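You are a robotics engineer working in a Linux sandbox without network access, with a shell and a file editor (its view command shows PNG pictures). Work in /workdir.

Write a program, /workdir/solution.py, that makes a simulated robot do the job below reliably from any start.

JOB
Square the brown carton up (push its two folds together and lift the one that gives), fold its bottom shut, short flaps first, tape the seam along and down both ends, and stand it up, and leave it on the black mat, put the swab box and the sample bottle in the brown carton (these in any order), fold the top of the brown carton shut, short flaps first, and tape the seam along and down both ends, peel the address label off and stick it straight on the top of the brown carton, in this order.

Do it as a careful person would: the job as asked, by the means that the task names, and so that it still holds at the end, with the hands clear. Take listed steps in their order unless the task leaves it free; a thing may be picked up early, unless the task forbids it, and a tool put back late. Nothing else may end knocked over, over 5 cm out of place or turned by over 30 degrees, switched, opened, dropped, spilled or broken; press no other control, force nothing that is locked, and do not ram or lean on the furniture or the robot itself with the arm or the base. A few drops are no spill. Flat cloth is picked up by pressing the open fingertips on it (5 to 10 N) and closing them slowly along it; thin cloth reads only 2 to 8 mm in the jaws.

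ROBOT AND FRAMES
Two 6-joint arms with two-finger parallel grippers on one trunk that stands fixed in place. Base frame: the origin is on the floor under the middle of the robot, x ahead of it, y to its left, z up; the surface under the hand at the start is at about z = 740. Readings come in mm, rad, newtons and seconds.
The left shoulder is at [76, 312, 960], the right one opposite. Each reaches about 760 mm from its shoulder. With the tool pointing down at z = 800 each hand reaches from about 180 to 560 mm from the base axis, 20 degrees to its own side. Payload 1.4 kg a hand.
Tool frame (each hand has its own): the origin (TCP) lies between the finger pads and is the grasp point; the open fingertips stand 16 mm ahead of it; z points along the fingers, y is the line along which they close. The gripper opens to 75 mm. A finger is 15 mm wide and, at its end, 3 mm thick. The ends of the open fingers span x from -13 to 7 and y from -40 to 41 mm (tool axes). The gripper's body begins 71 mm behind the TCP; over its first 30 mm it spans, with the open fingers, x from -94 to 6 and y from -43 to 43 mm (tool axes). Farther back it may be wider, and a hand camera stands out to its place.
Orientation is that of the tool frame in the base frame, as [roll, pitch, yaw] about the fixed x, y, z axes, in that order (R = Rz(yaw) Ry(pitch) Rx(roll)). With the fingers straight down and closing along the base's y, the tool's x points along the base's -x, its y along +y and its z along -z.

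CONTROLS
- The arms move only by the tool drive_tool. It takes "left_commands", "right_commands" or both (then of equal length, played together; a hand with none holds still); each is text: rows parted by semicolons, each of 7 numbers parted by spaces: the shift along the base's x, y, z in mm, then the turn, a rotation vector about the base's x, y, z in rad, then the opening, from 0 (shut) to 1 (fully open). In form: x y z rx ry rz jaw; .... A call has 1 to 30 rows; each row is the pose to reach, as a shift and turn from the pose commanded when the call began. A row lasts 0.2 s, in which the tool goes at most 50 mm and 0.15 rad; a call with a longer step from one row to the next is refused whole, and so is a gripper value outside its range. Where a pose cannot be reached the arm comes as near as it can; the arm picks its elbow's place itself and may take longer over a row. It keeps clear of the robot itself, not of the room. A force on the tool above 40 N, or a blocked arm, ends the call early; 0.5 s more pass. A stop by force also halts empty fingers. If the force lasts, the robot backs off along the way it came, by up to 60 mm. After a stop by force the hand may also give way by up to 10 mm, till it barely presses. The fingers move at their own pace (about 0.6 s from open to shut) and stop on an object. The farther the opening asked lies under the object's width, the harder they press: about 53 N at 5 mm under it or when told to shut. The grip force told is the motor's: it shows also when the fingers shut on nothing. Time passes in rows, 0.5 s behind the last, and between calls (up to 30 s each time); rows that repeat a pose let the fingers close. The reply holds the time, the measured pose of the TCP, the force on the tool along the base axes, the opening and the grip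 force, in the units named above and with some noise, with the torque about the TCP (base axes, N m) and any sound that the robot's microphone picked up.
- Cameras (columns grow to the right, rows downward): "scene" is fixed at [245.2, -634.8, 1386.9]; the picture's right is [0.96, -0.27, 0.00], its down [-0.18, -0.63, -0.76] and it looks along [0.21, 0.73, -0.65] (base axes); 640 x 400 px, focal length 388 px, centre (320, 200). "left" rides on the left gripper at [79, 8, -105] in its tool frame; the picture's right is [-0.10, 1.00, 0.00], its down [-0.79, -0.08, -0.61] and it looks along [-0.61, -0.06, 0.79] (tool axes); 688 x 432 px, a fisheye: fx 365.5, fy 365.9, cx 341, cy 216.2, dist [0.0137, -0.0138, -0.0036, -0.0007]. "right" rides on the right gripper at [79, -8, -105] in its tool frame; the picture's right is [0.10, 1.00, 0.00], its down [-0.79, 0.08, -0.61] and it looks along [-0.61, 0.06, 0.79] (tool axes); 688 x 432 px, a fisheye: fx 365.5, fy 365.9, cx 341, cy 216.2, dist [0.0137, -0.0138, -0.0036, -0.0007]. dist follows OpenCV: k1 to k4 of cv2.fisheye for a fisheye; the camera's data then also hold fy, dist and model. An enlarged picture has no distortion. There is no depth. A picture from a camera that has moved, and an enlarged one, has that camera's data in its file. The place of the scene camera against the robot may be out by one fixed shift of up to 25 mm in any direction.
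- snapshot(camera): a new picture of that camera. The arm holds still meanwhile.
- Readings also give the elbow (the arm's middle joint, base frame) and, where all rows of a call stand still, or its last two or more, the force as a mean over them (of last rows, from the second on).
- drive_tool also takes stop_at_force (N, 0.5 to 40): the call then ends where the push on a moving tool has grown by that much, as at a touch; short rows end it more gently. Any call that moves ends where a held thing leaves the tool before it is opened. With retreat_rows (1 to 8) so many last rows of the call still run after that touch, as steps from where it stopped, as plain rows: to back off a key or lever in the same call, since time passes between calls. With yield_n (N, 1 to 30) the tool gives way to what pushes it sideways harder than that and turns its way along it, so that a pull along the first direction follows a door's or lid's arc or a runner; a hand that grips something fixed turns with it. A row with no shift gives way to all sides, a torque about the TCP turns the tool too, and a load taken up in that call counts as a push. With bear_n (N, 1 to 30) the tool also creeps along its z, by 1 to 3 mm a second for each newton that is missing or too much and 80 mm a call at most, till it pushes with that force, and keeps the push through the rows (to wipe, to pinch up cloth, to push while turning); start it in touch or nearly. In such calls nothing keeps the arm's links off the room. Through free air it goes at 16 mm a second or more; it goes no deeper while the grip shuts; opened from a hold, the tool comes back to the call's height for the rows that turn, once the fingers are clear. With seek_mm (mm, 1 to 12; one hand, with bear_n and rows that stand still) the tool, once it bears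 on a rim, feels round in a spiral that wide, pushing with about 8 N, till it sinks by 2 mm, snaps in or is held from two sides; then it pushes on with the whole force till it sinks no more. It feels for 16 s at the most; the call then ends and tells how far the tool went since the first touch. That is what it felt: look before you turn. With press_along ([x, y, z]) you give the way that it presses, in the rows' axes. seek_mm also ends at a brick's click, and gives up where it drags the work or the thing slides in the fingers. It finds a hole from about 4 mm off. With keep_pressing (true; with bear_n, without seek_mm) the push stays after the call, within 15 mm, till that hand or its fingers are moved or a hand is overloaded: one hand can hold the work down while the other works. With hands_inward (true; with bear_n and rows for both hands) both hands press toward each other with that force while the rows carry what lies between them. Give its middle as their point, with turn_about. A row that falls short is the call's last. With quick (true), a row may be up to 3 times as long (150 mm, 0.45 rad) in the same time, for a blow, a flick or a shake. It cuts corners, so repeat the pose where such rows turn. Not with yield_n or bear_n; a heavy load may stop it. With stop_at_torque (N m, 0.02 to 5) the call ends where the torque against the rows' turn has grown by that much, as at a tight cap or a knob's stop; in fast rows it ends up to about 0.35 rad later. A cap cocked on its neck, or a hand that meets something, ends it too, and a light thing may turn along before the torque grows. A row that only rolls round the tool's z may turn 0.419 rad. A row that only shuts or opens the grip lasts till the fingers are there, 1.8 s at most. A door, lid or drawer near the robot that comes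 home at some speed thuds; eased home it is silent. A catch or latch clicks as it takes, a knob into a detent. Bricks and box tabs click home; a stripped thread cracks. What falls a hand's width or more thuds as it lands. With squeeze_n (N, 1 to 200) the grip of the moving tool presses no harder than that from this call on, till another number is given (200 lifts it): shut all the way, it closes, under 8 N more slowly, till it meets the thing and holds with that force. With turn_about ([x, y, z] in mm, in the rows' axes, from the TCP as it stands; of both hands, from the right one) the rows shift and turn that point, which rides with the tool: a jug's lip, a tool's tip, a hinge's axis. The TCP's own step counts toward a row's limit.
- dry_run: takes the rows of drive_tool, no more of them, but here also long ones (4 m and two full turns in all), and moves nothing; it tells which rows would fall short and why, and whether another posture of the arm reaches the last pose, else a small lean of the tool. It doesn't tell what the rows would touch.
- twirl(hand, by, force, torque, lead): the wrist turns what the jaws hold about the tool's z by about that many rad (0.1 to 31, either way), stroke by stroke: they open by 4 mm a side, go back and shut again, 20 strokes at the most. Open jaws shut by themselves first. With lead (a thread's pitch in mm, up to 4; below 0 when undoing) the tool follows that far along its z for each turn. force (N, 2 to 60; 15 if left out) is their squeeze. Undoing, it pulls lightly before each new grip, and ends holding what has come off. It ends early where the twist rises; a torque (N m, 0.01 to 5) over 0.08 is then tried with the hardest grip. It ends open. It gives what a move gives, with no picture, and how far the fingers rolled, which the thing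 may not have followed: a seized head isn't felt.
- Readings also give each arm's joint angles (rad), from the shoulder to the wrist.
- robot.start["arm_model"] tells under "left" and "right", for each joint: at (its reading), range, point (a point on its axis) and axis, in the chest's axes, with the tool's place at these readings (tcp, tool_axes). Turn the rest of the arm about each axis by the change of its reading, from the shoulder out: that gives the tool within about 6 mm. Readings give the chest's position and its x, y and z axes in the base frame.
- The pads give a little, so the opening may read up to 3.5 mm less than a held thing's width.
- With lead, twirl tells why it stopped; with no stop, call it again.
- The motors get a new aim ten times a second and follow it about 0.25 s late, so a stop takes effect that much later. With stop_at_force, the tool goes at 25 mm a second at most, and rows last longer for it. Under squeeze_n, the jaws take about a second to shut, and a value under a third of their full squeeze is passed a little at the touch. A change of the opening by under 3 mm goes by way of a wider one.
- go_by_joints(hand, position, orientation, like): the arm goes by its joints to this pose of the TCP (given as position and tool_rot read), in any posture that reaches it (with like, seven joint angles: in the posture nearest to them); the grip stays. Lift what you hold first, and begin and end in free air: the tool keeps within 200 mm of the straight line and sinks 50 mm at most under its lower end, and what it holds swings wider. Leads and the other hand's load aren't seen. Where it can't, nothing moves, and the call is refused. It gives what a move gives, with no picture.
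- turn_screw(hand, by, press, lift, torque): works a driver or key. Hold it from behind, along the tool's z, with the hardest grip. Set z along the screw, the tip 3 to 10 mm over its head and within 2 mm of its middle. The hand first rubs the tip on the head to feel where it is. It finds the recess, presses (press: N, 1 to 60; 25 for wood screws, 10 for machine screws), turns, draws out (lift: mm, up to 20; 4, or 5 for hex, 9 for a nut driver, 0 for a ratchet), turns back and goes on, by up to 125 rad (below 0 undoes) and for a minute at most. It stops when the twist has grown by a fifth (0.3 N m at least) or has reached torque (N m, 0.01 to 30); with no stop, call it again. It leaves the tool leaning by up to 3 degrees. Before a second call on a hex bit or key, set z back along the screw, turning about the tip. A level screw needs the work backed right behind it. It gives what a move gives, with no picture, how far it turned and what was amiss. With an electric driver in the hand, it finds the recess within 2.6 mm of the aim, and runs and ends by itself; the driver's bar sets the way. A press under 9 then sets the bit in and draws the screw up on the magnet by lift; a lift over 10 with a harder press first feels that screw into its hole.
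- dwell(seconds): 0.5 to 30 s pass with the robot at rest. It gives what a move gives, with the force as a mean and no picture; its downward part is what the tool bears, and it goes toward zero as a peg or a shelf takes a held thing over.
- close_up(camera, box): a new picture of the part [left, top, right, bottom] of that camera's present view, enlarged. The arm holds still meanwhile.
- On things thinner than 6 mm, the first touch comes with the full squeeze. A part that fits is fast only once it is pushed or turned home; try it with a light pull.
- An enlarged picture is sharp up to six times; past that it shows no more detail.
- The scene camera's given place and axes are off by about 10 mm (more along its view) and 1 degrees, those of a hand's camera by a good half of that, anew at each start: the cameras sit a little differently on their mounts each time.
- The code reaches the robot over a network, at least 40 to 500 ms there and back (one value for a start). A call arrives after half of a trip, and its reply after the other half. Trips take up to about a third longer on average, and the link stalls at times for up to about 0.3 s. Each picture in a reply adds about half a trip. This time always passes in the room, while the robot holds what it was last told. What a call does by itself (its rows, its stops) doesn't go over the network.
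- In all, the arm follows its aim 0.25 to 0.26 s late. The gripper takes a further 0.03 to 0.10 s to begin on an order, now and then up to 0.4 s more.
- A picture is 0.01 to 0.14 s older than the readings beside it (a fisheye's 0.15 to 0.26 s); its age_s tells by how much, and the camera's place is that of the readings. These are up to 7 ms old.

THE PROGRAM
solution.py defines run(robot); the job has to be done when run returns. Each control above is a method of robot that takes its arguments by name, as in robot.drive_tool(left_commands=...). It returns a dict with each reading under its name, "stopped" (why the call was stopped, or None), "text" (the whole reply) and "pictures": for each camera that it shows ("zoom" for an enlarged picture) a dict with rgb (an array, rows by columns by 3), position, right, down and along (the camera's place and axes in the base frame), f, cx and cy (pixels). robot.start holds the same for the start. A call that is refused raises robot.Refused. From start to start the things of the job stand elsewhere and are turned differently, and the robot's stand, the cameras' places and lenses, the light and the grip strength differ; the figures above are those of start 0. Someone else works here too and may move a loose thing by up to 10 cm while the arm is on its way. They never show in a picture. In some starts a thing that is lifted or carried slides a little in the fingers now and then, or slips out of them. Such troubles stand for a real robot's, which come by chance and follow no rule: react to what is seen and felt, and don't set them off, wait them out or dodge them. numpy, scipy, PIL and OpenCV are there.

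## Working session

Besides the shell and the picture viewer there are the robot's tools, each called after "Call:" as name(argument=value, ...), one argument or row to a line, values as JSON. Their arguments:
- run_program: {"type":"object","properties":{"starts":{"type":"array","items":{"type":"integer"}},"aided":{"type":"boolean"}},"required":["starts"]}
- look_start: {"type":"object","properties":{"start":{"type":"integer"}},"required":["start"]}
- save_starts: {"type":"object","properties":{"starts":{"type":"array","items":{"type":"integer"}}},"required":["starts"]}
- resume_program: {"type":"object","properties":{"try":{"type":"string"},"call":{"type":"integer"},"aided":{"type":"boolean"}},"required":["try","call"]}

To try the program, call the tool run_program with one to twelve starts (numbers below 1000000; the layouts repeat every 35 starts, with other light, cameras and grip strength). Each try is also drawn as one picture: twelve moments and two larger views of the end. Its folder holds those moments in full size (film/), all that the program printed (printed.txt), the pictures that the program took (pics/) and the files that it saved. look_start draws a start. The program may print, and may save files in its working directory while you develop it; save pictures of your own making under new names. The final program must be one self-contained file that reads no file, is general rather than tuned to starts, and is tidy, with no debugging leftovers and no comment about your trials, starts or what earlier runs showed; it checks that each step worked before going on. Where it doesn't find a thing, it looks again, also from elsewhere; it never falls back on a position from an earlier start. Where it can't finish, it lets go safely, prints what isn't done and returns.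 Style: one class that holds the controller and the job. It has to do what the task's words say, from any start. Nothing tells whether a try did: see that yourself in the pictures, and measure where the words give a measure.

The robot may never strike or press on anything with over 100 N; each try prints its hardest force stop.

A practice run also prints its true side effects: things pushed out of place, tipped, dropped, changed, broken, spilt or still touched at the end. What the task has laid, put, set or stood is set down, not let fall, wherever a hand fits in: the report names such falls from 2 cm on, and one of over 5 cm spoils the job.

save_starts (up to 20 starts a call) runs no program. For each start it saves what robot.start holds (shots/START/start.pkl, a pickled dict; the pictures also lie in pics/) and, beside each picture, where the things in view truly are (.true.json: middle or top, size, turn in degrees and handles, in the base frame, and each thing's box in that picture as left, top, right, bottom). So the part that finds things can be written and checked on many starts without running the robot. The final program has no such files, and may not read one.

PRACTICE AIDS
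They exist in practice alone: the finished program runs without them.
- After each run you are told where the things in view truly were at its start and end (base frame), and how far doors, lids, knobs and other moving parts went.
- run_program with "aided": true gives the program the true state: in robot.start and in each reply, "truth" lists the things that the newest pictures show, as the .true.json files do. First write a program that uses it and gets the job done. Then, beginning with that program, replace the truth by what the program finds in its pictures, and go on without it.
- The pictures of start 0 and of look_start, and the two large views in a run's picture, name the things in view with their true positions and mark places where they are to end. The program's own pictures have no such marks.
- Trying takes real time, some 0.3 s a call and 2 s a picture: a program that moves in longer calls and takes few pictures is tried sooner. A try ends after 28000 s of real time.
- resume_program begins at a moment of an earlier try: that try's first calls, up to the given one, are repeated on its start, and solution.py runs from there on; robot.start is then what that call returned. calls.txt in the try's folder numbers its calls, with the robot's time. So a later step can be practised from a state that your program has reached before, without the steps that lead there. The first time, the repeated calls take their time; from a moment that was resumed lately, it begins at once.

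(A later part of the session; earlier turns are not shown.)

```bash
cd /workdir && cat src/d3_carry.py src/d4_fold.py src/d5_tape.py
```

```text
    # ------------------------------------------------------------------------- moving the carton

    def see_carton(self, *shapes, inwards=((50, 110),) * 2):
        """Finds the carton in a picture from each hand; tells which of these shapes it has."""
        near = self.places["carton"]
        self.views = self.views_of(near, shapes[0][..., 2].max() - 70, inwards)
        fits = [self.fit(self.views, [("brown", shape, 1)], near, (120, 120, 35)) for shape in shapes]
        best = int(np.argmax([score for _, score in fits]))
        self.note("carton", fits[best][0], shapes[best])
        self.trace("see", self.views, [("brown", part, 1) for part in shapes[best].reshape(-1, 8, 3)], fits[best][0], best,
                   [fit[1] / 100 for fit in fits], fill(self.views, [("brown", shapes[best], 1)], fits[best][0]))
        if fill(self.views, [("brown", shapes[best], 1)], fits[best][0])[0] < 0.6:
            raise RuntimeError("the carton is not where it was left")
        return best

    def see_flaps(self, top):
        """Finds the standing carton; tells which of its upper flaps (near, far, short ones) have been folded."""
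        states = ((0, 0, 0), (0, 0, 90), (52, 0, 90), (0, 52, 90), (52, 52, 90), (90, 90, 90))
        best = self.see_carton(*(flapped(top, (*state, state[2])) for state in states), inwards=((98, 135), (20, 80)))
        return [angle > 0 for angle in states[best]]

    def site_leeway(self, site):
        return self.clear_of_things(site, rim(2 * SIDE, 2 * END, 770)[0][::3])

    def taping_site(self):
        """The free place on the mat that suits the arms best for taping."""
        low, high = self.places["mat"][:2] - (60, 85), self.places["mat"][:2] + (66, 75)
        x, y = self.choose(lambda x, y: self.site_leeway(vec(x, y, 6)), np.clip((460, -75), low, high), low, high)[0]
        return vec(x, y, np.interp(x, (400, 460), (3, 8)))

    def carry(self, grip, site, lift, landing, stagger=0):
        """Pinches the end walls at the grip, lifts that point and brings it to its landing on the site.

        Off its centre of weight, the lifted carton swings round until the mat stops it.  An untaped one
        leans to the right: the right hand touches it first, and is staggered so as to press it toward square.
        """
        place = self.places["carton"]
        start, end = at(place, grip * X + 7 * Y) + place * Z, at(site, landing * X) + site * Z
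        low, rest = grip[2], landing[2]
        stages = ((0, low + 45, (16, 29), 0), (0, low, (11, 23), 0), (0, low, (11, 0), 0), (0, low, (0, 0), 0),
                  (0, low, (0, 0), 7), (0.3, (low + lift) / 2, (0, 0), 7), (0.8, lift, (0, 0), 7), (1, lift, (0, 0), 7),
                  (1, rest - 2, (0, 0), 7), (1, rest, (0, 0), 0), (1, rest, (20, 20), 0), (1, rest + 45, (26, 26), 0))

        def ways(first, last):
            return both(lambda side: [
                pinch(start + share * (end - start), side, z * Z - side * stagger * vec(share, 0, 1 - share) / 2,
                      first + share * (last - first), offs[side < 0], force) for share, z, offs, force in stages])

        pitches, leeway = self.choose(lambda *pitches: self.leeway(ways(*pitches), ["carton"]),
                                      (25, 10), (0, -10), (55, 50), 18)
        self.trace("plan", site, pitches, leeway)
        way = ways(*pitches)

        def play(speed, first, last):
            self.move(speed, 3, **{hand: way[hand][first:last] for hand in SIDES})
            self.trace("carry", last)
            return norm(self.where("left", CORNER) - self.where("right", CORNER)) - 2 * END

        self.bring(**{hand: way[hand][0] for hand in SIDES})
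        self.reach(within=3, **{hand: way[hand][1] for hand in SIDES})
        if abs(play(6, 2, 5)) < 15:
            play(10, 5, 8)
            play(7, 8, 9)
            play(9, 9, None)
            self.places["carton"] = site
        else:
            self.move(9, **{hand: way[hand][1::-1] for hand in SIDES})
        self.solids["carton"] = [solid(self.places["carton"], block(200, 2 * END, TABLE, rest + 90))]

    def stand(self):
        """Stands the lying tube on its top flaps, square and at the taping site."""
        site = self.taping_site()
        for _ in range(8):
            place, angle, shape = self.see_tube(self.places["carton"], lying_tube, standing_tube)
            if shape is standing_tube:
                if abs(angle - 90) < 8 and (np.abs(place - site) < (14, 14, 5)).all():
                    return
                self.true_up(place, angle, site)
            elif angle < 78:
                self.square()
            else:
                self.carry(vec(-38, 0, 790), site, 914, vec(-25.5, 0, 900.5), np.clip(50 - angle / 2, -4, 8))
        raise RuntimeError("the carton does not stand square")

    def true_up(self, place, angle, site):
        """Takes the standing tube by its short flaps to the site, and there bends it a little past square."""
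        past = np.clip(162 - 0.8 * angle, 75, 112)
        stages = ((place, angle, 1020, 0.8), (place, angle, 962, 0.8), (place, angle, 962, 0), (site, past, 964, 0),
                  (site, 90, 964, 0), (site, 90, 962, 0.5), (site, 90, 1015, 0.5))

        def ways(pitch):
            return both(lambda side: [on(spot, vec(0, 101.5 * side, z), rz(bend - 90) @ leaning(side, pitch, 0), jaw,
                                         point=ZERO) for spot, bend, z, jaw in stages])

        pitch, leeway = self.choose(lambda pitch: self.leeway(ways(pitch), ["carton"]), [15], [10], [50], 15)
        self.trace("plan", pitch, leeway)
        way = ways(pitch[0])
        self.bring(**{hand: way[hand][0] for hand in SIDES})
        for first, last, hold in ((1, 2, 1), (2, 3, 4), (3, 4, 15), (4, 6, 3), (6, 7, 0)):
            self.move(9, hold, **{hand: way[hand][first:last] for hand in SIDES})
            self.trace("true", last)
        self.note("carton", site, standing_tube(90))

    def slide(self, site, shape, near=(14, 14, 5)):
        """Slides the standing carton until it is so near to a site."""
        for _ in range(4):
            if (np.abs(self.places["carton"] - site) < near).all():
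                return
            self.carry(815 * Z, site, 815, 815 * Z)
            self.see_carton(shape)
        raise RuntimeError("the carton does not come to its place")

    def turn_over(self):
        """Turns the carton over toward the far side, in two quarters, and stands it where it is to be filled."""
        site = self.loading_site()
        for _ in range(8):
            if self.see_carton(TALL, LYING):
                self.carry(vec(-5, 0, 785), site, 851, vec(-30.5, 0, 834))
            elif self.tape_lengths(BOTTOM)[0] > 100:
                self.carry(vec(-48, 0, 843), (self.places["carton"] + site) / 2 + 10 * X, 906, vec(-14, 0, 863.5))
            else:
                return self.slide(site, TALL, (25, 25, 10))
        raise RuntimeError("the carton does not turn over")

    # ------------------------------------------------------------------------- folding

    def tip_on(self, flap, angle, force=0, off=0):
        """Shut fingertips on a flap that is bent in by that angle."""
        along, normal = Z * cos(angle) - flap.out * sin(angle), Z * sin(angle) + flap.out * cos(angle)
        spot = flap.hinge + np.interp(angle, (45, 90), (54, flap.lever)) * along + (4 + off) * normal
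        return on(self.places["carton"], spot, flap.axes(angle), 0, -force * normal)

    def over_flap(self, flap, angle=0):
        return shifted(self.tip_on(flap, angle, off=22), 45 * Z)

    def fold(self, goal, stride, most, **flaps):
        """Bends a flap inward under each hand's tips, in step; gives the angles that they came to."""
        place = self.places["carton"]

        def bent(hand):
            lever = (self.where(hand) - at(place, flaps[hand].hinge)) @ rz(place[2])
            return wrap(atan(-lever @ flaps[hand].out, lever[2]) - 86) + 90

        self.reach(within=3, **{hand: self.tip_on(flap, 0, off=18) for hand, flap in flaps.items()})
        angle, forces, history = 0, np.full(len(flaps), 2.0), []
        for _ in range(30):
            self.move(7, 1, **{hand: self.tip_on(flaps[hand], angle, force) for hand, force in zip(flaps, forces)})
            reached = np.array([bent(hand) for hand in flaps])
            self.trace("fold", angle, reached, forces)
            history.append(reached.min())
            stalled = len(history) > 4 and forces.max() >= most and history[-1] < history[-3] + 2
            if reached.min() > goal - 4 or stalled:
                break
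            forces = np.clip(forces + 0.15 * (angle - reached), 0, most)
            angle = min(goal, reached.min() + stride)
        self.call("dwell", seconds=7)
        return reached

    def lift_off(self, height, *hands):
        self.move(12, **{hand: aim(vec(*self.where(hand)[:2], height), self.pose(hand, self.arms[hand].goal).R)
                         for hand in hands})
        self.trace("off")

    def fold_short(self, top):
        """Bends the short flaps so far in that they spring back to level; the contents may stop the left one."""
        self.see_flaps(top)
        place = self.places["carton"]

        def flap(side, pitch):
            return SimpleNamespace(
                hinge=vec(1.4 * pitch - 45, 101.5 * side, top - 4.5), out=side * Y, lever=54,
                axes=lambda angle: leaning(side, pitch, np.interp(angle, (0, 90, 135, 165), (50, 25, 15, 5))))

        def leeway(pitch):
            return self.leeway(both(lambda side: [
                on(place, vec(-35, side * y, top + z), flap(side, pitch).axes(angle), 0)
                for angle, y, z in ((0, 127, 95), (90, 48, 0), (150, 72, -50), (150, 72, 80))]), ["carton"])

        pitch = self.choose(leeway, [8], [5], [22], 12)[0][0]
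        flaps = both(lambda side: flap(side, pitch))
        self.trace("plan", pitch, leeway(np.array([pitch])))
        self.bring(**{hand: self.over_flap(flaps[hand]) for hand in SIDES})
        reached = self.fold(154, 28, 6, **flaps)
        self.lift_off(top + 80, *SIDES)
        if (reached < (125, 143)).any():
            raise RuntimeError("the short flaps do not bend in")

    def long_flap(self, hand, top, ys, lever=54, others=(0, 0), beside=None):
        """The near flap for the left hand or the far one for the right, with the hand's best pose on it.

        The other flap goes through a range of angles meanwhile; beside is where the other hand will be.
        """
        place, side = self.places["carton"], SIDES[hand]
        walls = [solid(place, block(2 * SIDE, 2 * END, TABLE, top))]
        own, other = ([solid(place, block(BOARD + FLAP * sin(angle), 2 * END, top, top + FLAP * cos(angle),
                                          way * (FLAP * sin(angle) / 2 - 71.5))) for angle in angles]
                      for way, angles in ((side, [0]), (-side, np.linspace(*others, 4))))

        def flap(y, pitch, lean, roll):
            return SimpleNamespace(hinge=vec(-71.5 * side, y, top - 1.5), out=-side * X, lever=lever,
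                                   axes=lambda angle: leaning(side, pitch, lean) @ rz(roll))

        def leeway(*settings):
            over_it, upright = self.over_flap(flap(*settings)), self.tip_on(flap(*settings), 0)
            down = self.tip_on(flap(*settings), 90)
            gaps = [self.leeway({hand: [over_it, upright]}, ["carton"], work=walls + own + other[:1]),
                    self.leeway({hand: [down, shifted(down, 85 * Z)]}, ["carton"], work=walls + other)]
            return np.min(gaps + [self.apart({hand: down, OTHER[hand]: beside}) - 8] if beside else gaps, 0)

        liked = (40, 35, 0) if hand == "left" else (15, 42, 0)
        settings, gap = self.choose(leeway, (ys[-1], *liked), (ys[0], 5, 15, -90), (ys[-1], 60, 58, 90), 16)
        self.trace("plan", hand, settings, gap)
        return flap(*settings)

    def fold_together(self, top):
        """Folds both long flaps at once, so that the pushes on the empty carton cancel."""
        far = self.long_flap("right", top, [0], others=(90, 90))
        near = self.long_flap("left", top, [0], others=(90, 90), beside=self.tip_on(far, 90))
        self.bring(left=self.over_flap(near), right=self.over_flap(far))
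        self.fold(90, 14, 10, left=near, right=far)
        self.lift_off(top + 85, *SIDES)

    def fold_braced(self, top):
        """Folds the far flap while the left hand, astride the near one, backs the wall and holds a short flap down."""
        place = self.places["carton"]

        def brace(pitch, lean):
            R = leaning(1, pitch, lean) @ rz(90)
            return [on(place, vec(22.5 * cos(pitch) - SIDE - off, 72, top - 9 - 22.5 * sin(pitch)) - far * R[..., 2],
                       R, 0.6, point=CORNER) for far, off in ((90, 4), (30, 10), (0, 8), (0, 0))]

        way = brace(*self.choose(lambda *settings: self.leeway({"left": brace(*settings)}, ["carton"]),
                                 (16, 55), (5, 50), (22, 62), 12)[0])
        far = self.long_flap("right", top, (20, 55), beside=way[-1])
        self.bring(left=way[0], right=self.over_flap(far))
        self.reach(within=3, left=way[1])
        self.move(7, 1, left=way[2:])
        self.trace("brace", self.lag("left"))
        self.fold(90, 18, 9, right=far)
        self.move(12, left=way[2::-1], right=shifted(self.tip_on(far, 90), 85 * Z))

    def fold_held(self, top, hand):
        """Folds the hand's long flap while the other hand holds the carton down by the folded one."""
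        holder = OTHER[hand]
        folded = self.long_flap(holder, top, (-25, 25), 32, (0, 70))
        held = self.tip_on(folded, 90)
        flap = self.long_flap(hand, top, folded.hinge[1:2], others=(90, 90), beside=held)
        self.bring(**{holder: self.over_flap(folded, 45), hand: self.over_flap(flap)})
        self.reach(within=3, **{holder: self.tip_on(folded, 45, off=8)})
        self.move(7, 2, **{holder: [self.tip_on(folded, 65, 3), self.tip_on(folded, 90, 8),
                                    pressing(held, -3 * folded.out - 27 * Z)]})
        self.trace("held", self.lag(holder))
        self.fold(90, 18, 9, **{hand: flap})
        self.lift_off(top + 85, *SIDES)

    def fold_long(self, top):
        """Folds the long flaps down on the short ones; let go, they spring half open."""
        for _ in range(5):
            near, far, _ = self.see_flaps(top)
            if near and far:
                return self.slide(self.taping_site(), flapped(top, (52, 52, 90, 90)), (35, 35, 10))
            if near or far:
                self.fold_held(top, "right" if near else "left")
            elif top == BOTTOM:
                self.fold_together(top)
            else:
                self.fold_braced(top)
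        raise RuntimeError("the long flaps do not go down")

    # ------------------------------------------------------------------------- taping

    def roller(self, y, z, slant, force=ZERO):
        """The gun's roller over the carton's seam; at a slant of 90 the gun hangs straight down."""
        return on(self.places["carton"], vec(0, y, z), rx(90 - slant) @ leaning(-1, 90, 0), None, force, ROLLER)

    def roll(self, y, z, slant, press=ZERO, pull=ZERO, speed=7):
        """Moves the roller while it presses on the carton and pulls at the tape; gives what was heard."""
        heard = self.move(speed, 1, right=self.roller(y, z, slant, press + pull))
        self.trace("roll", y, z, slant, self.lag("right", ROLLER), np.degrees(self.pose("right").R[:, 2] @ rz(self.places["carton"][2]))[1:], heard)
        self.trim("right", ROLLER, rz(self.places["carton"][2]) @ unit(press), 0.6)
        return heard

    def hold_down(self, target, hints=()):
        """Presses the left hand's tips on the carton; gives the way by which it came."""
        way = self.travel("left", shifted(target, 65 * Z), hints=hints)
        self.reach(within=3, left=shifted(target, 55 * Z))
        self.move(8, 2, left=[target, pressing(target, -22 * Z)])
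        self.trace("hold", self.lag("left"))
        return way

    def tape_lengths(self, top):
        """How much tape the latest pictures show on both sides of the seam: along it, down the left and right ends."""
        across, along, down = (-8, 8), np.arange(1 - END, END, 2), np.arange(top - 1, top - 90, -2)
        lines = ((self.views, grid(across, along, [top])), (self.views[:1], grid(across, [END], down)),
                 (self.views[1:], grid(across, [-END], down)))
        lengths = []
        for views, points in lines:
            spots = at(self.places["carton"], points).reshape(2, -1, 3)
            seen = sum(sample(evidence(view, "gaudy"), project(view.eye, spots).clip(-1, WIDTH)) for view in views)
            lengths.append(2 * int((seen.min(0) > 0).sum()))
        self.trace("plan", "tape", lengths)
        return lengths

    def tape(self, top):
        """Runs one strip up the right end, along the seam and down the left end, and cuts it."""
        if self.grasp_leeway("right", "gun", self.places["gun"], *BY_THE_NECK) < -5:
            self.stage_gun()
        self.pick("right", "gun", lambda: BY_THE_NECK)
        self.travel("right", self.roller(-END - 45, top - 50, 62))
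        hold = on(self.places["carton"], top * Z, rz(-90) @ leaning(1, 45, 0), 0.9)
        self.hold_down(hold)
        self.tape_up(top)
        self.move(12, left=[hold, shifted(hold, 30 * Z)])
        self.travel("left", vec(25, -15, 105, 78, 0, 0), 0)
        slant = self.tape_along(top)
        self.tape_down(top, slant)
        self.put("right", self.stage)
        self.see_carton(block(2 * SIDE, 2 * END, MAT_TOP, top))
        if (np.array(self.tape_lengths(top)) < (150, 36, 36)).any():
            raise RuntimeError("the tape does not cover the seam and both ends")

    def tape_up(self, top):
        """Sticks the tape to the right end, rolls up it, and lifts the roller over the edge onto the seam."""
        wall, level = -END - ROLLER_RADIUS, top + ROLLER_RADIUS
        for _ in range(2):
            self.roll(wall - 20, top - 56, 62, speed=15)
        for force in (5.5, 7, 8.5):
            self.roll(wall, top - 56, 62, force * Y, speed=5)
            if "rip" in self.roll(wall, top - 36, 62, force * Y, Z, 5):
                break
        else:
            raise RuntimeError("the tape does not stick")
        self.roll(wall, top - 13, 62, 5.5 * Y, 1.5 * Z, 5)
        self.roll(wall - 2, top, 62, speed=5)
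        self.roll(wall - 2, level + 10, 62)
        self.roll(14 - END, level + 10, 62)
        self.roll(16 - END, level, 62, -5 * Z, 0.5 * Y, 5)
        if "rip" not in self.roll(45 - END, level, 62, -7 * Z, 1.5 * Y):
            raise RuntimeError("the tape does not follow the roller")

    def tape_along(self, top):
        """Rolls along the seam and past the far edge; gives the slant for the way down."""
        level = top + ROLLER_RADIUS
        slants = np.arange(170, 134, -5.0)
        slack = np.min([self.joints("right", self.roller(END + 15, z, slants))[1] for z in (level, top - 70)], 0)
        slant = slants[np.argmax(np.minimum(slack, 7))]
        for y, now in zip(np.linspace(75 - END, END - 12, 5), (75, 90, 105, 120, 130)):
            heard = self.roll(y, level, now, -7 * Z, 1.5 * Y, 10)
        if "rip" not in heard:
            raise RuntimeError("the tape does not follow the roller")
        self.roll(END - 10, level + 5, 135)
        self.roll(END + 22, level + 5, 140)
        self.roll(END + 22, top - 10, slant)
        return slant

    def tape_down(self, top, slant):
        """Rolls down the left end while the left arm reaches over the right one and holds the carton; then cuts."""
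        place, wall = self.places["carton"], END + ROLLER_RADIUS

        def hold(x, y, heading, pitch, roll):
            return on(place, vec(x, y, top), rz(heading) @ leaning(1, pitch, 0) @ rz(roll), 0)

        def leeway(*settings):
            return self.leeway({"left": [hold(*settings), shifted(hold(*settings), 65 * Z)]}, ["carton"], True)

        settings, gap = self.choose(leeway, (0, 0, -40, 35, 0), (-30, -60, -90, 10, -90), (30, 40, 10, 45, 90), 35)
        self.trace("plan", slant, settings, gap)
        arch = [(a, *rest, 0, 0) for a in (25, -15, -45) for rest in ((-25, 75, 45), (-5, 50, 45), (15, 40, 55))]
        way = self.hold_down(hold(*settings), arch)
        for depth in (13, 28, 45):
            self.roll(wall, top - depth, slant, -5.5 * Y, -2 * Z, 5)
        self.roll(wall + 14, top - 45, slant)
        self.move(12, left=[hold(*settings), shifted(hold(*settings), 65 * Z)])
        self.travel("left", way[0], hints=[*way, *arch])
        self.move(15, right=[self.roller(wall + 25, top - 40, 135), self.roller(wall + 45, top + 60, 110)])
```

```bash
cd /workdir && cat src/d6_load.py src/d7_label.py src/d9_work.py src/e_run.py; cat src/z_dev.py src/hook.py; cat build res logs
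```

```text
    # ------------------------------------------------------------------------- filling

    @staticmethod
    def stowing(name, place, pitch, low, high):
        """The way of the left hand with a thing, from above the carton's flaps down to its floor."""
        if name == "box":
            stages = ((6, 980, high), (14, 886, (low + high) / 2), (22, 826, low), (22, 786, low))
            return [on(place, vec(x, 0, z + 0.1 * low), ry(-tilt) @ rz(-90) @ leaning(1, pitch, 0), point=ZERO)
                    for x, z, tilt in stages]
        stages = ((-20, 1005, 1), (-28, 915, 0.5), (-35, 870, 0), (-35, 820, 0))
        return [on(place, vec(x, 0, z), leaning(1, pitch + share * (high - pitch), 0), point=ZERO)
                for x, z, share in stages]

    def stowing_leeway(self, name, *settings):
        return 3 * np.min([self.joints("left", target)[1] for target in self.stowing(name, *settings)], 0)

    def loading_site(self):
        """The free place on the mat, nearest to the taping site, where the left hand reaches down into the carton."""
        mat = self.places["mat"]

        def leeway(x, y, yaw):
            site = vec(x, y, yaw)
            overhang = np.maximum(mat[0] - 66 - x, y - mat[1] - 85)
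            return np.min([self.site_leeway(site) - 5, self.stowing_leeway("box", site, 0, 18, 34), 25 - 0.6 * overhang,
                           self.stowing_leeway("bottle", site, 10, 0, 34)], 0)

        site, leeway = self.choose(leeway, self.places["carton"], (mat[0] - 90, mat[1] - 85, -12),
                                   (mat[0] + 66, mat[1] + 120, 8))
        self.trace("plan", site, leeway)
        return site

    @staticmethod
    def item_grip(name, heading, pitch, lean):
        return rz(heading) @ HANDLES[name], rz(heading) @ leaning(1, pitch, lean)

    def plan_grip(self, name, steepest):
        """The left hand's grip on the box or the bottle: its heading, pitch and lean, and its leeway."""
        place = self.places[name]
        toward = wrap(atan(place[1] - 300, place[0] - 60) - place[2])

        def leeway(*settings):
            return self.grasp_leeway("left", name, place, *self.item_grip(name, *settings))

        if name == "bottle":
            return self.choose(leeway, (toward, 10, 0), (toward - 100, 0, 0), (toward + 100, steepest, 0), 15)
        plans = [self.choose(leeway, (heading, 0, 0), (heading, 0, -24), (heading, steepest, 24), 10)
                 for heading in sorted((0, 180), key=lambda heading: abs(wrap(heading - toward)))]
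        return max(plans, key=lambda plan: min(plan[1], 9))

    def pick_item(self, name):
        """Picks the box or the bottle up as upright as the arm can; gives the hand's pitch."""
        def plan():
            settings, leeway = self.plan_grip(name, 12)
            if leeway < 0:
                settings, leeway = self.plan_grip(name, 60)
            self.trace("plan", settings, leeway)
            return self.item_grip(name, *settings)

        self.pick("left", name, plan)
        return np.degrees(np.arcsin(-self.arms["left"].held[2][2, 0]))

    def gather(self):
        """Brings nearer what stands too far off for an upright grip, before the carton is in the way."""
        for name in HANDLES:
            if self.plan_grip(name, 12)[1] < -10:
                self.pick_item(name)
                self.put("left", self.near_spot())

    def inside(self, name):
        """Looks down into the carton; tells whether the thing's colour shows there."""
        place = self.places["carton"]
        view = self.look("left", at(place, 790 * Z), distance=(300, 400), steep=(76, 88))
        opening = project(view.eye, at(place, block(140, 200, BOTTOM, BOTTOM)[:4])).astype(np.int32)
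        within = cv2.fillConvexPoly(np.zeros((HEIGHT, WIDTH), np.uint8), opening, 1) > 0
        count = (evidence(view, SHAPES[name][0][0])[within] > 0).sum()
        self.trace("inside", [view], [("brown", TALL, 1)], place, count)
        return count > 150

    def stow(self, name):
        """Puts a thing down in the carton."""
        if name not in self.solids and self.inside(name):
            return
        for _ in range(3):
            pitch = self.pick_item(name)
            if pitch < 13:
                break
            self.put("left", self.near_spot())
        else:
            raise RuntimeError("the %s does not come within reach" % name)
        place = self.places["carton"]
        tilts, leeway = self.choose(lambda *tilts: self.stowing_leeway(name, place, pitch, *tilts),
                                    (10, 20), (8, 10), (22, 40))
        self.trace("plan", tilts, leeway)
        way = self.stowing(name, place, pitch, *tilts)
        self.travel("left", way[0])
        for target in way[:3]:
            self.reach(15, 3, left=target)
            self.trace("stow")
        self.move(6, 2, left=way[3])
        self.trace("down", self.lag("left"))
        self.release("left", 0.72 if name == "box" else 0.66)
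        self.move(15, 1, left=way[2::-1])
        self.trace("out")
        if not self.inside(name):
            raise RuntimeError("the %s is not in the carton" % name)

    def near_spot(self):
        """A free spot for what the left hand holds, where it can be taken again with an upright grip."""
        mat, (name, point, R) = self.places["mat"], self.arms["left"].held
        upright = rz(atan(R[1, 1], R[0, 1]) - 90) @ leaning(1, 8, 0)

        def leeway(x, y, yaw):
            place = vec(x, y, yaw)
            return np.min([self.free_spot(name, place) - 10]
                          + [self.grasp_leeway("left", name, place, point, axes) for axes in (R, upright)], 0)

        spot, leeway = self.choose(leeway, (430, mat[1] + 280, 0), (280, mat[1] + 245, -180), (520, mat[1] + 340, 180))
        self.trace("plan", spot, leeway)
        return spot

    # ------------------------------------------------------------------------- labelling

    def peel(self):
        """Takes the label by the end that stands off its feeder, and draws it off upward.

        The shut fingers point at the feeder's edge, so that the label bends up there and is not kinked.
        """
        def stops(pitch, heading, across):
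            x, z = -10 * sin(pitch), 10 * cos(pitch) + 2
            stages = ((-80, 70, 0.4), (-45, 15, 0.4), (-38, 0, 0.4), (x - 1, 1, 0.4), (x, z, 0.15), (x, z, 0),
                      (52, 113, 0), (15, 150, 0))
            return [on(self.places["label"], at(vec(FEEDER_EDGE, across, heading), vec(x, 0, 815 + z)),
                       rz(heading) @ leaning(1, pitch, 0) @ rz(-90), jaw) for x, z, jaw in stages]

        self.park("right")
        for _ in range(4):
            settings, leeway = self.choose(lambda *settings: self.leeway({"left": stops(*settings)}, ["label"]),
                                           (58, 0, 0), (38, 0, -24), (66, 14, 0), 12)
            self.trace("plan", settings, leeway)
            self.travel("left", stops(*settings)[0], hold=1)
            if self.locate("left", "label"):
                break
        else:
            raise RuntimeError("the label does not stay in its place")
        way = stops(*settings)
        self.move(15, left=way[1])
        self.reach(10, left=way[2])
        self.reach(6, left=way[3])
        self.trace("at label")
        self.move(2, 1, left=way[4])
        self.trace("half")
        self.drive({"left": [self.arms["left"].ordered] * 4}, {"left": [0.1, 0.05, 0.02, 0]}, 4, squeeze_n=200)
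        self.trace("shut")
        self.move(7, left=way[6:])
        self.arms["left"].cargo = grid((-20, 20), [0], (35, 65, 95), [24])
        self.trace("peeled")

    def see_label(self):
        """How the label hangs in the left hand, as the right camera sees it: its offset, its free length, its turn."""
        arm, pose = self.arms["left"], self.pose("left")
        cargo, arm.cargo = arm.cargo, arm.cargo[:0]
        view = self.look("right", self.where("left", 125 * Z), distance=(250, 350), steep=(35, 70), inward=(55, 110))
        arm.cargo = cargo

        def corners(x):
            across, free, turn, droop = np.moveaxis(x[..., None], -2, 0)
            sheet = vec(np.array([-1, 1, 1, -1] * 2) * LABEL_SIZE[1] / 2, 0, free * np.array([0, 0, 1, 1] * 2))
            sheet = sheet @ back(rx(droop[..., 0]) @ ry(turn[..., 0])) + across[..., None] * X
            return pose.p + (TIP + sheet) @ pose.R.T

        found = climb(lambda x: cover(view, "white", project(view.eye, corners(x))[:, None]),
                      vec(0, 100, 0, 0), (40, 15, 25, 25), self.rng)[0]
        share = fill([view], [("white", corners(found), 1)], ZERO)[0]
        self.trace("held label", [view], [("white", corners(found), 1)], ZERO, found, share)
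        if share < 0.6:
            arm.cargo = cargo[:0]
            raise RuntimeError("the label is not in the hand")
        return found[:3]

    def pad(self, side, y, z=0, force=0):
        """Shut fingertips over the middle line of the carton's top."""
        return on(self.places["carton"], vec(0, y, TOP + z), leaning(side, 12, 40), 0, -force * Z)

    def stick(self):
        """Lowers the label on the top, free end first; the right hand presses that, and the left one slips off."""
        place, R = self.places["carton"], rz(-90) @ leaning(1, 62, 0) @ rz(-90)
        hover = on(place, vec(0, 10, TOP + 100), R, 0)
        self.travel("left", hover)
        self.reach(left=hover)
        across, free, turn = self.see_label()

        def tips(z, out=0, jaw=0):
            y = np.sqrt(free ** 2 - min(z, 62) ** 2 * (out == 0)) - LABEL_SIZE[0] / 2 - 2 + out
            return on(place, vec(0, y, TOP + z), R @ ry(-turn), jaw, point=TIP + across * X)

        self.travel("right", self.pad(-1, -75, 70))
        self.reach(10, left=tips(78))
        self.move(5, 2, left=[tips(z) for z in (62, 48, 34, 20, 9)])
        self.trace("label down")
        self.reach(within=3, right=self.pad(-1, -28, 22))
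        self.move(6, 3, right=[self.pad(-1, -28), self.pad(-1, -28, force=10)])
        self.release("left", 0.12)
        self.move(5, left=[tips(z, out, 0.12) for z, out in ((10, 14), (12, 29), (15, 49), (35, 74))])
        self.move(8, right=[self.pad(-1, -28), self.pad(-1, -28, 45)])
        self.trace("label free")

    def smooth(self):
        """Presses the label's middle, then wipes it toward both ends at once, so that the carton is not dragged."""
        self.bring(left=self.pad(1, 70, 45), right=self.pad(-1, -28, 45))
        self.reach(within=3, right=self.pad(-1, 0, 15))
        self.move(5, right=[self.pad(-1, 0, z, force) for z, force in ((0, 0), (0, 10), (0, 10), (0, 0), (15, 0))])
        self.reach(within=3, **both(lambda side: self.pad(side, 20 * side, 15)))
        stroke = ((20, 0, 0), (20, 0, 8), (54, 0, 8), (54, 0, 0), (60, 45, 0))
        self.move(5, 1, **both(lambda side: [self.pad(side, y * side, z, force) for y, z, force in stroke]))

    def label_on_top(self):
        """Looks at the carton; gives the label's place in the carton's frame, or None if it is not on the top."""
        self.see_carton(SHUT)
        carton, shape = self.places["carton"], [("white", block(*LABEL_SIZE[::-1], TOP, TOP), 1)]
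        place = self.fit(self.views, shape, carton, (50, 60, 40))[0]
        self.trace("label", self.views, shape, place, (place - carton) @ rz(carton[2]), fill(self.views, shape, place))
        return (place - carton) @ rz(carton[2]) if fill(self.views, shape, place)[0] > 0.6 else None

    def label(self):
        left = self.arms["left"]
        if not len(left.cargo) and self.label_on_top() is None:
            self.peel()
        if len(left.cargo):
            self.stick()
        self.smooth()
        off = self.label_on_top()
        if off is None or (np.abs(off) > (33, 44, 8)).any():
            raise RuntimeError("the label does not lie straight on the top")

    # ------------------------------------------------------------------------- the job

    def bring_to_taping_site(self):
        self.see_carton(TALL)
        self.slide(self.taping_site(), TALL)

    def settle_on_mat(self):
        """Slides the carton in if a corner stands over the mat's edge."""
        place, mat = self.places["carton"], self.places["mat"]
        if (np.abs(at(place, SHUT) - mat * (1, 1, 0))[:, :2] > np.array(MAT_SIZE) / 2 - 1).any():
            self.slide(mat + (place - mat).clip((-45, -65, 0), (45, 65, 0)), SHUT, (12, 12, 6))

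    def close(self, top):
        self.fold_long(top)
        self.tape(top)

    def steps(self):
        return [("survey the table", self.survey),
                ("bring the contents near", self.gather),
                ("square the carton up", self.square),
                ("lay the tape gun ready", self.stage_gun),
                ("stand the carton on end", self.stand),
                ("fold the short bottom flaps", lambda: self.fold_short(BOTTOM)),
                ("fold and tape the long bottom flaps", lambda: self.close(BOTTOM)),
                ("stand the carton up", self.turn_over),
                ("put the swab box in", lambda: self.stow("box")),
                ("put the sample bottle in", lambda: self.stow("bottle")),
                ("slide the carton back", self.bring_to_taping_site),
                ("fold the short top flaps", lambda: self.fold_short(TOP)),
                ("fold and tape the long top flaps", lambda: self.close(TOP)),
                ("leave the carton on the mat", self.settle_on_mat),
                ("put the tape gun back", self.return_gun),
                ("stick the label on", self.label)]

    def withdraw(self, hand):
        """Stops pressing, frees fingers that are shut on the carton and lifts the hand out of the things."""
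        arm, pose = self.arms[hand], self.pose(hand)
        arm.goal, arm.force, arm.bias = arm.q, ZERO, np.zeros(6)
        if arm.held and arm.width < GRIPS[arm.held[0]][2] - 10:
            name = arm.held[0]
            self.places[name] = vec(*pose.p[:2], self.places[name][2])
            self.release(hand, 0)
        elif not len(arm.cargo) and arm.jaw == 0 and arm.width > 2:
            self.release(hand, min(1, arm.width / 75 + 0.2))
        lifts = aim(pose.p + np.arange(0, 180, 15)[:, None] * Z, pose.R, point=ZERO)
        q, slack = self.joints(hand, lifts)
        enough = (self.room(hand, q, ignore=["arm"]) > 12) | np.r_[slack[1:] < 0, True]
        self.move(10, **{hand: aim(lifts.p[enough.argmax()], pose.R, point=ZERO)})

    def put_away(self, hand):
        """Sets what the hand holds down where it came from, and parks the arm."""
        arm = self.arms[hand]
        if arm.held:
            self.put(hand, self.places[arm.held[0]])
        self.park(hand)
        self.rest(hand)

    def recover(self):
        """Brings both arms to rest, clear of everything."""
        if "mat" in self.places:
            for _ in range(3):
                if all([self.attempt(lambda: action(hand)) for action in (self.withdraw, self.put_away) for hand in SIDES]):
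                    return

    @staticmethod
    def attempt(action):
        try:
            action()
        except Exception as trouble:
            print("Trouble:", trouble)
            return False
        return True

    def give_up(self):
        """Leaves the label on its feeder and the gun in its place."""
        if len(self.arms["left"].cargo) and not self.arms["left"].held:
            self.travel("left", on(self.places["label"], vec(-50, -20, 880), leaning(1, 58, 0) @ rz(-90)))
            self.release("left", 0.5)
        if "gun" in self.homes and abs(wrap(self.places["gun"][2] - self.homes["gun"][2])) > 15:
            self.return_gun()

    def work(self):
        """Takes the steps in turn; each looks at how things stand, so that one that fails can be begun again."""
        steps = self.steps()
        for number, (_, step) in enumerate(steps):
            for _ in range(4):
                if self.attempt(step):
                    break
                self.recover()
            else:
                self.attempt(self.give_up)
                print("Not done: " + "; ".join(name for name, _ in steps[number:]))
                break
        self.recover()

def run(robot):
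    Packer(robot).work()


# ================================================================ DEV
import sys, pickle, time, traceback
np.set_printoptions(precision=1, suppress=True, linewidth=200)
_call = Packer.call
def _dcall(self, control, **a):
    self.n += 1; q0 = [x.q for x in self.arms.values()]
    try: r = _call(self, control, **a)
    except Exception as e:
        print('   REFUSED', self.n, control, str(e)[:200]); raise
    for t in r.get('truth') or []: self.T[t['name']] = dict(t, n=self.n)
    known = ('stops so far', 'time', 'left_', 'right_', 'chest', 'left joints allow', 'right joints allow', 'taken')
    for l in r['text'].split('\n'):
        if l and not l.startswith(known) and 'times; it has' not in l and 'heard: rip' != l.strip(): print('   [%d] %s' % (self.n, l[:230]), *([fmt(x) for x in q0 + [a.q for a in self.arms.values()]] if not l.startswith('heard') else []))
    return r
Packer.call = _dcall
def rel(self, p):
    """true base position -> my frame"""
    M = self.T['black mat']['top']; p = np.array(p, float)
    return at(self.places['mat'], p - (M[0], M[1], 0))
def tplace(self, name, off=(0, 0, 0), dyaw=0):
    t = self.T.get(name)
    if t is None or 'black mat' not in self.T: return np.full(3, np.nan)
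    p = rel(self, np.array(t['centre']) + rz(t['yaw']) @ np.array(off, float))
    return vec(p[0], p[1], wrap(t['yaw'] + dyaw + self.places['mat'][2]))
def draw(self, views, shapes, name, scale=.5):
    ims = []
    for v in views:
        im = v.rgb[..., ::-1].clip(0, 255).astype('u1').copy(); im[v.hidden] = im[v.hidden] // 2 + np.array([40, 0, 40], 'u1')
        for shape, place in shapes:
            for k, c, w in (SHAPES[shape] if isinstance(shape, str) else shape):
                if w > 0: cv2.polylines(im, [cv2.convexHull(project(v.eye, at(place, c)).clip(-3e3, 3e3).round().astype('i4'))], True, (0, 255, 0), 1, cv2.LINE_AA)
        ims.append(cv2.resize(im[20:520, 60:940], None, fx=scale, fy=scale, interpolation=cv2.INTER_AREA))
    while len(ims) > 4 and len(ims) % 4: ims.append(ims[0] * 0)
    cv2.imwrite(name + '.jpg', np.vstack([np.hstack(ims[i:i + 4]) for i in range(0, len(ims), 4)]))
def dsave(self, name):
    d = {k: v for k, v in self.__dict__.items() if k not in ('robot', 'views')}
    d['arms'] = {h: {k: v for k, v in vars(a).items() if k != 'lens'} for h, a in self.arms.items()}
    d['lensinfo'] = self.lensinfo
    pickle.dump(d, open(name + '.pkl', 'wb'))
def dload(robot, path):
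    d = pickle.load(open(path, 'rb')); self = Packer.__new__(Packer); self.__dict__.update(d); self.robot = robot
    self.arms = {h: SimpleNamespace(**a) for h, a in d['arms'].items()}
    for h, p in d['lensinfo'].items():
        self.arms[h].lens = cv2.fisheye.initUndistortRectifyMap(np.array([[p['f'], 0, p['cx']], [0, p['fy'], p['cy']], [0, 0, 1]]), np.array(p['dist'], float), np.eye(3), np.array([[FOCAL, 0, MIDDLE[0]], [0, FOCAL, MIDDLE[1]], [0, 0, 1]]), (WIDTH, HEIGHT), cv2.CV_32FC1)
    return self
def cstate(self):
    o = []
    for n, t in sorted(self.T.items()):
        if n.startswith('brown carton ') and 'now' in t and n.split()[2] + n.split()[3] != 'rightwall' and n.split()[2] + n.split()[3] != 'backwall' and (abs(t['now']) > 2.5):
            o.append(''.join(x[0] for x in n.split()[2:4]).upper() + ('=' if t.get('n') == self.n else '~') + '%d' % t['now'])
    t = self.T.get('address label')
    if t and t.get('n') == self.n and 'gun' in self.places and self.n > 300 and len(self.arms['left'].cargo) + (abs(t['centre'][2] - 815) > 1): o = ['L', fmt(rel(self, t['centre'])), 'y%d t%d' % (t['yaw'], t['tilt']), fmt(t['foot_top_z'])]
    t = self.T.get('brown carton')
    return ('C%s%s y%d t%d ' % ('=' if t.get('n') == self.n else '~', rel(self, t['centre']).round().astype(int), t['yaw'], t['tilt']) if t else '') + ' '.join(o)
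def fmt(x):
    if isinstance(x, (np.ndarray, list, tuple)): return '(' + ' '.join(fmt(y) for y in x) + ')'
    return '%.0f' % x if isinstance(x, (float, np.floating)) and abs(x) > 3 else '%.1f' % x if isinstance(x, (float, np.floating)) else str(x)
def keep(self, tag, views, place):
    V = [dict(hand=v.hand, eye=v.eye, png=cv2.imencode('.jpg', v.rgb.clip(0, 255).astype('u1'), [1, 97, 7, 0x111111])[1], hidden=np.packbits(v.hidden),
              off=[float(np.median((t - u)[200:300, 400:600])) for t, u in zip(tones_of(v.rgb), (v.red, v.yellow, v.light))]) for v in views]
    T = {n: (t, rel(self, t.get('centre') or t.get('top'))) for n, t in self.T.items() if 'black mat' in self.T and (t.get('centre') or t.get('top'))}
    pickle.dump(dict(V=V, T=T, place=place, n=self.n, mat=self.places['mat']), open('k%02d_%s.pkl' % (self.sheet, tag.replace(' ', '_')), 'wb'))
def tones_of(rgb):
    tone = np.log(cv2.GaussianBlur(rgb, (0, 0), 0.9) + 2); return tone[..., 0] - tone[..., 1], tone[..., 1] - tone[..., 2], tone.mean(2)
def unkeep(path):
    d = pickle.load(open(path, 'rb')); V = []
    for v in d['V']:
        rgb = cv2.imdecode(v['png'], 1).astype('f4'); r, y, l = (t - np.float32(o) for t, o in zip(tones_of(rgb), v['off']))
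        V.append(SimpleNamespace(hand=v['hand'], eye=v['eye'], rgb=rgb, red=r, yellow=y, light=l, hidden=np.unpackbits(v['hidden']).reshape(HEIGHT, WIDTH) > 0, maps={}, sums={}))
    d['V'] = V; return SimpleNamespace(**d)
def trace(self, tag, *a):
    if a and isinstance(a[0], list) and isinstance(a[0][0], SimpleNamespace):
        self.sheet = getattr(self, 'sheet', 0) + 1
        draw(self, a[0], [(a[1], a[2]), ('mat', self.places['mat'])], 'v%02d_%s' % (self.sheet, tag.replace(' ', '_'))); keep(self, tag, a[0], a[2]); a = a[2:]
        print(self.n, tag, *map(fmt, a), cstate(self) if 'black mat' in self.T else ''); return
    if tag in ('site', 'drag', 'plan'): print(self.n, tag, *map(fmt, a)); return
    print(self.n, tag, *map(fmt, a), *('%s%s F%s' % (h[0], fmt(self.where(h)), fmt(np.round(self.reply[h + '_ft_force']).astype(int))) for h in SIDES), cstate(self) if 'black mat' in self.T else '')
Packer.trace = trace
_move = Packer.move
FINE = False
def _dmove(self, speed=30, hold=0, **ways):
    if not FINE: return _move(self, speed, hold, **ways)
    ways = {h: w if isinstance(w, list) else [w] for h, w in ways.items()}; heard = ''
    for k in range(max(map(len, ways.values()))):
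        heard += _move(self, speed, hold, **{h: w[min(k, len(w) - 1)] for h, w in ways.items()}); self.trace('  fine')
    return heard
Packer.move = _dmove
RESUME, FIRST, LAST = None, 0, 99
def _attempt(action):
    try: action()
    except Exception as e:
        print('TROUBLE', '<'.join(f.name for f in traceback.extract_tb(e.__traceback__)[:0:-1] if f.name not in ('<lambda>','go')), repr(e)[:150]); _attempt.n += 1
        if not isinstance(e, RuntimeError): print(*traceback.format_exc().splitlines()[-7:], sep='\n')
        return False
    return True
_attempt.n = 0
Packer.attempt = staticmethod(_attempt)
def run(robot):
    sys.stdout = open('log.txt', 'w', buffering=1); t0 = time.process_time()
    if RESUME: self = dload(robot, RESUME)
    else:
        self = Packer(robot); self.n = 0; self.T = {t['name']: t for t in robot.start.get('truth') or []}
        self.lensinfo = {h: {k: v for k, v in robot.start['pictures'][h].items() if k != 'rgb'} for h in SIDES}
    def wrapped(k, name, step):
        def go():
            step(); dsave(self, 'step%d' % k); print('DONE', k, name, 'call', self.n, 'time', self.reply['time'])
            if k == 0: surveyed(self)
        return name, go
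    steps = [wrapped(k, *s) for k, s in enumerate(self.steps()) if FIRST <= k <= LAST]
    Packer.steps = lambda self: steps
    self.work()
    print('END calls', self.n, 'cpu %.0f' % (time.process_time() - t0), 'time', self.reply['time'], 'troubles', _attempt.n)
def surveyed(self):
    V = self.views
    S = [(n, self.places[n]) for n in ('mat', 'flat', 'gun', 'box', 'bottle', 'label')]; draw(self, V, S, 'survey')
    if 'black mat' not in self.T: return
    o = ['mat' + fmt(self.places['mat'] - vec(*self.T['black mat']['top'][:2], 0)), 'flat' + fmt(self.places['flat'] - tplace(self, 'brown carton', (70, 0, 0), 90)), 'apex', *[fmt((a.apexes - project(a.mount, APEXES)).ravel()) if a.apexes is not None else None for a in self.arms.values()]]
    for n, tn, dy in (('gun', 'red tape gun', 0), ('box', 'swab box', 0), ('bottle', 'sample bottle', 0), ('label', 'address label', 90)):
        p = self.places[n]; e = p - tplace(self, tn, dyaw=dy); e[2] = wrap(e[2], 180 if n == 'box' else 360) * (n != 'bottle'); o.append(n + fmt(e))
    print(*o)
#!/bin/bash
# build [hook.py] : dev build with the hook file appended; "final" builds the clean program
cd /workdir
if [ "$1" = final ]; then cat src/[a-e]*_*.py > solution.py; else cat src/[a-e]*_*.py src/z_dev.py ${1:-src/hook.py} > solution.py; fi
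python3 -c "import ast;ast.parse(open('solution.py').read())" && wc -l solution.py
#!/bin/bash
# res RUN FIRST [LAST]: dev build that resumes from the checkpoint before step FIRST of that run ("-" = from the start)
cd /workdir
if [ "$1" = - ]; then P=None; F=0; else D=$(ls -d runs/$1* | head -1); P="'/workdir/$D/step$(($2-1)).pkl'"; F=$2; python3 -c "
import pickle; print('${D##*/}','call',pickle.load(open($P,'rb'))['n'])"; fi
sed "1s|.*|RESUME, FIRST, LAST = $P, $F, ${3:-99}|" src/hook.py > /tmp/hook.py; ./build /tmp/hook.py
#!/bin/bash
# logs of the newest run's starts
N0=$(ls -d /workdir/runs/* | sort -V | tail -1 | sed 's/.*\///; s/_.*//'); N0=${R:-$N0}
for d in $(ls -d /workdir/runs/${N0}_* | sort -V); do echo "== ${d##*/}"; cat $d/log.txt | grep -E "${G:-.}" | sed -E 's/[BFLR]B[=~](89|90) ?//g; s/ t90//; s/LW~[0-9]+ ?//' | cut -c1-${W:-220} | tail -${N:-60}; done
```

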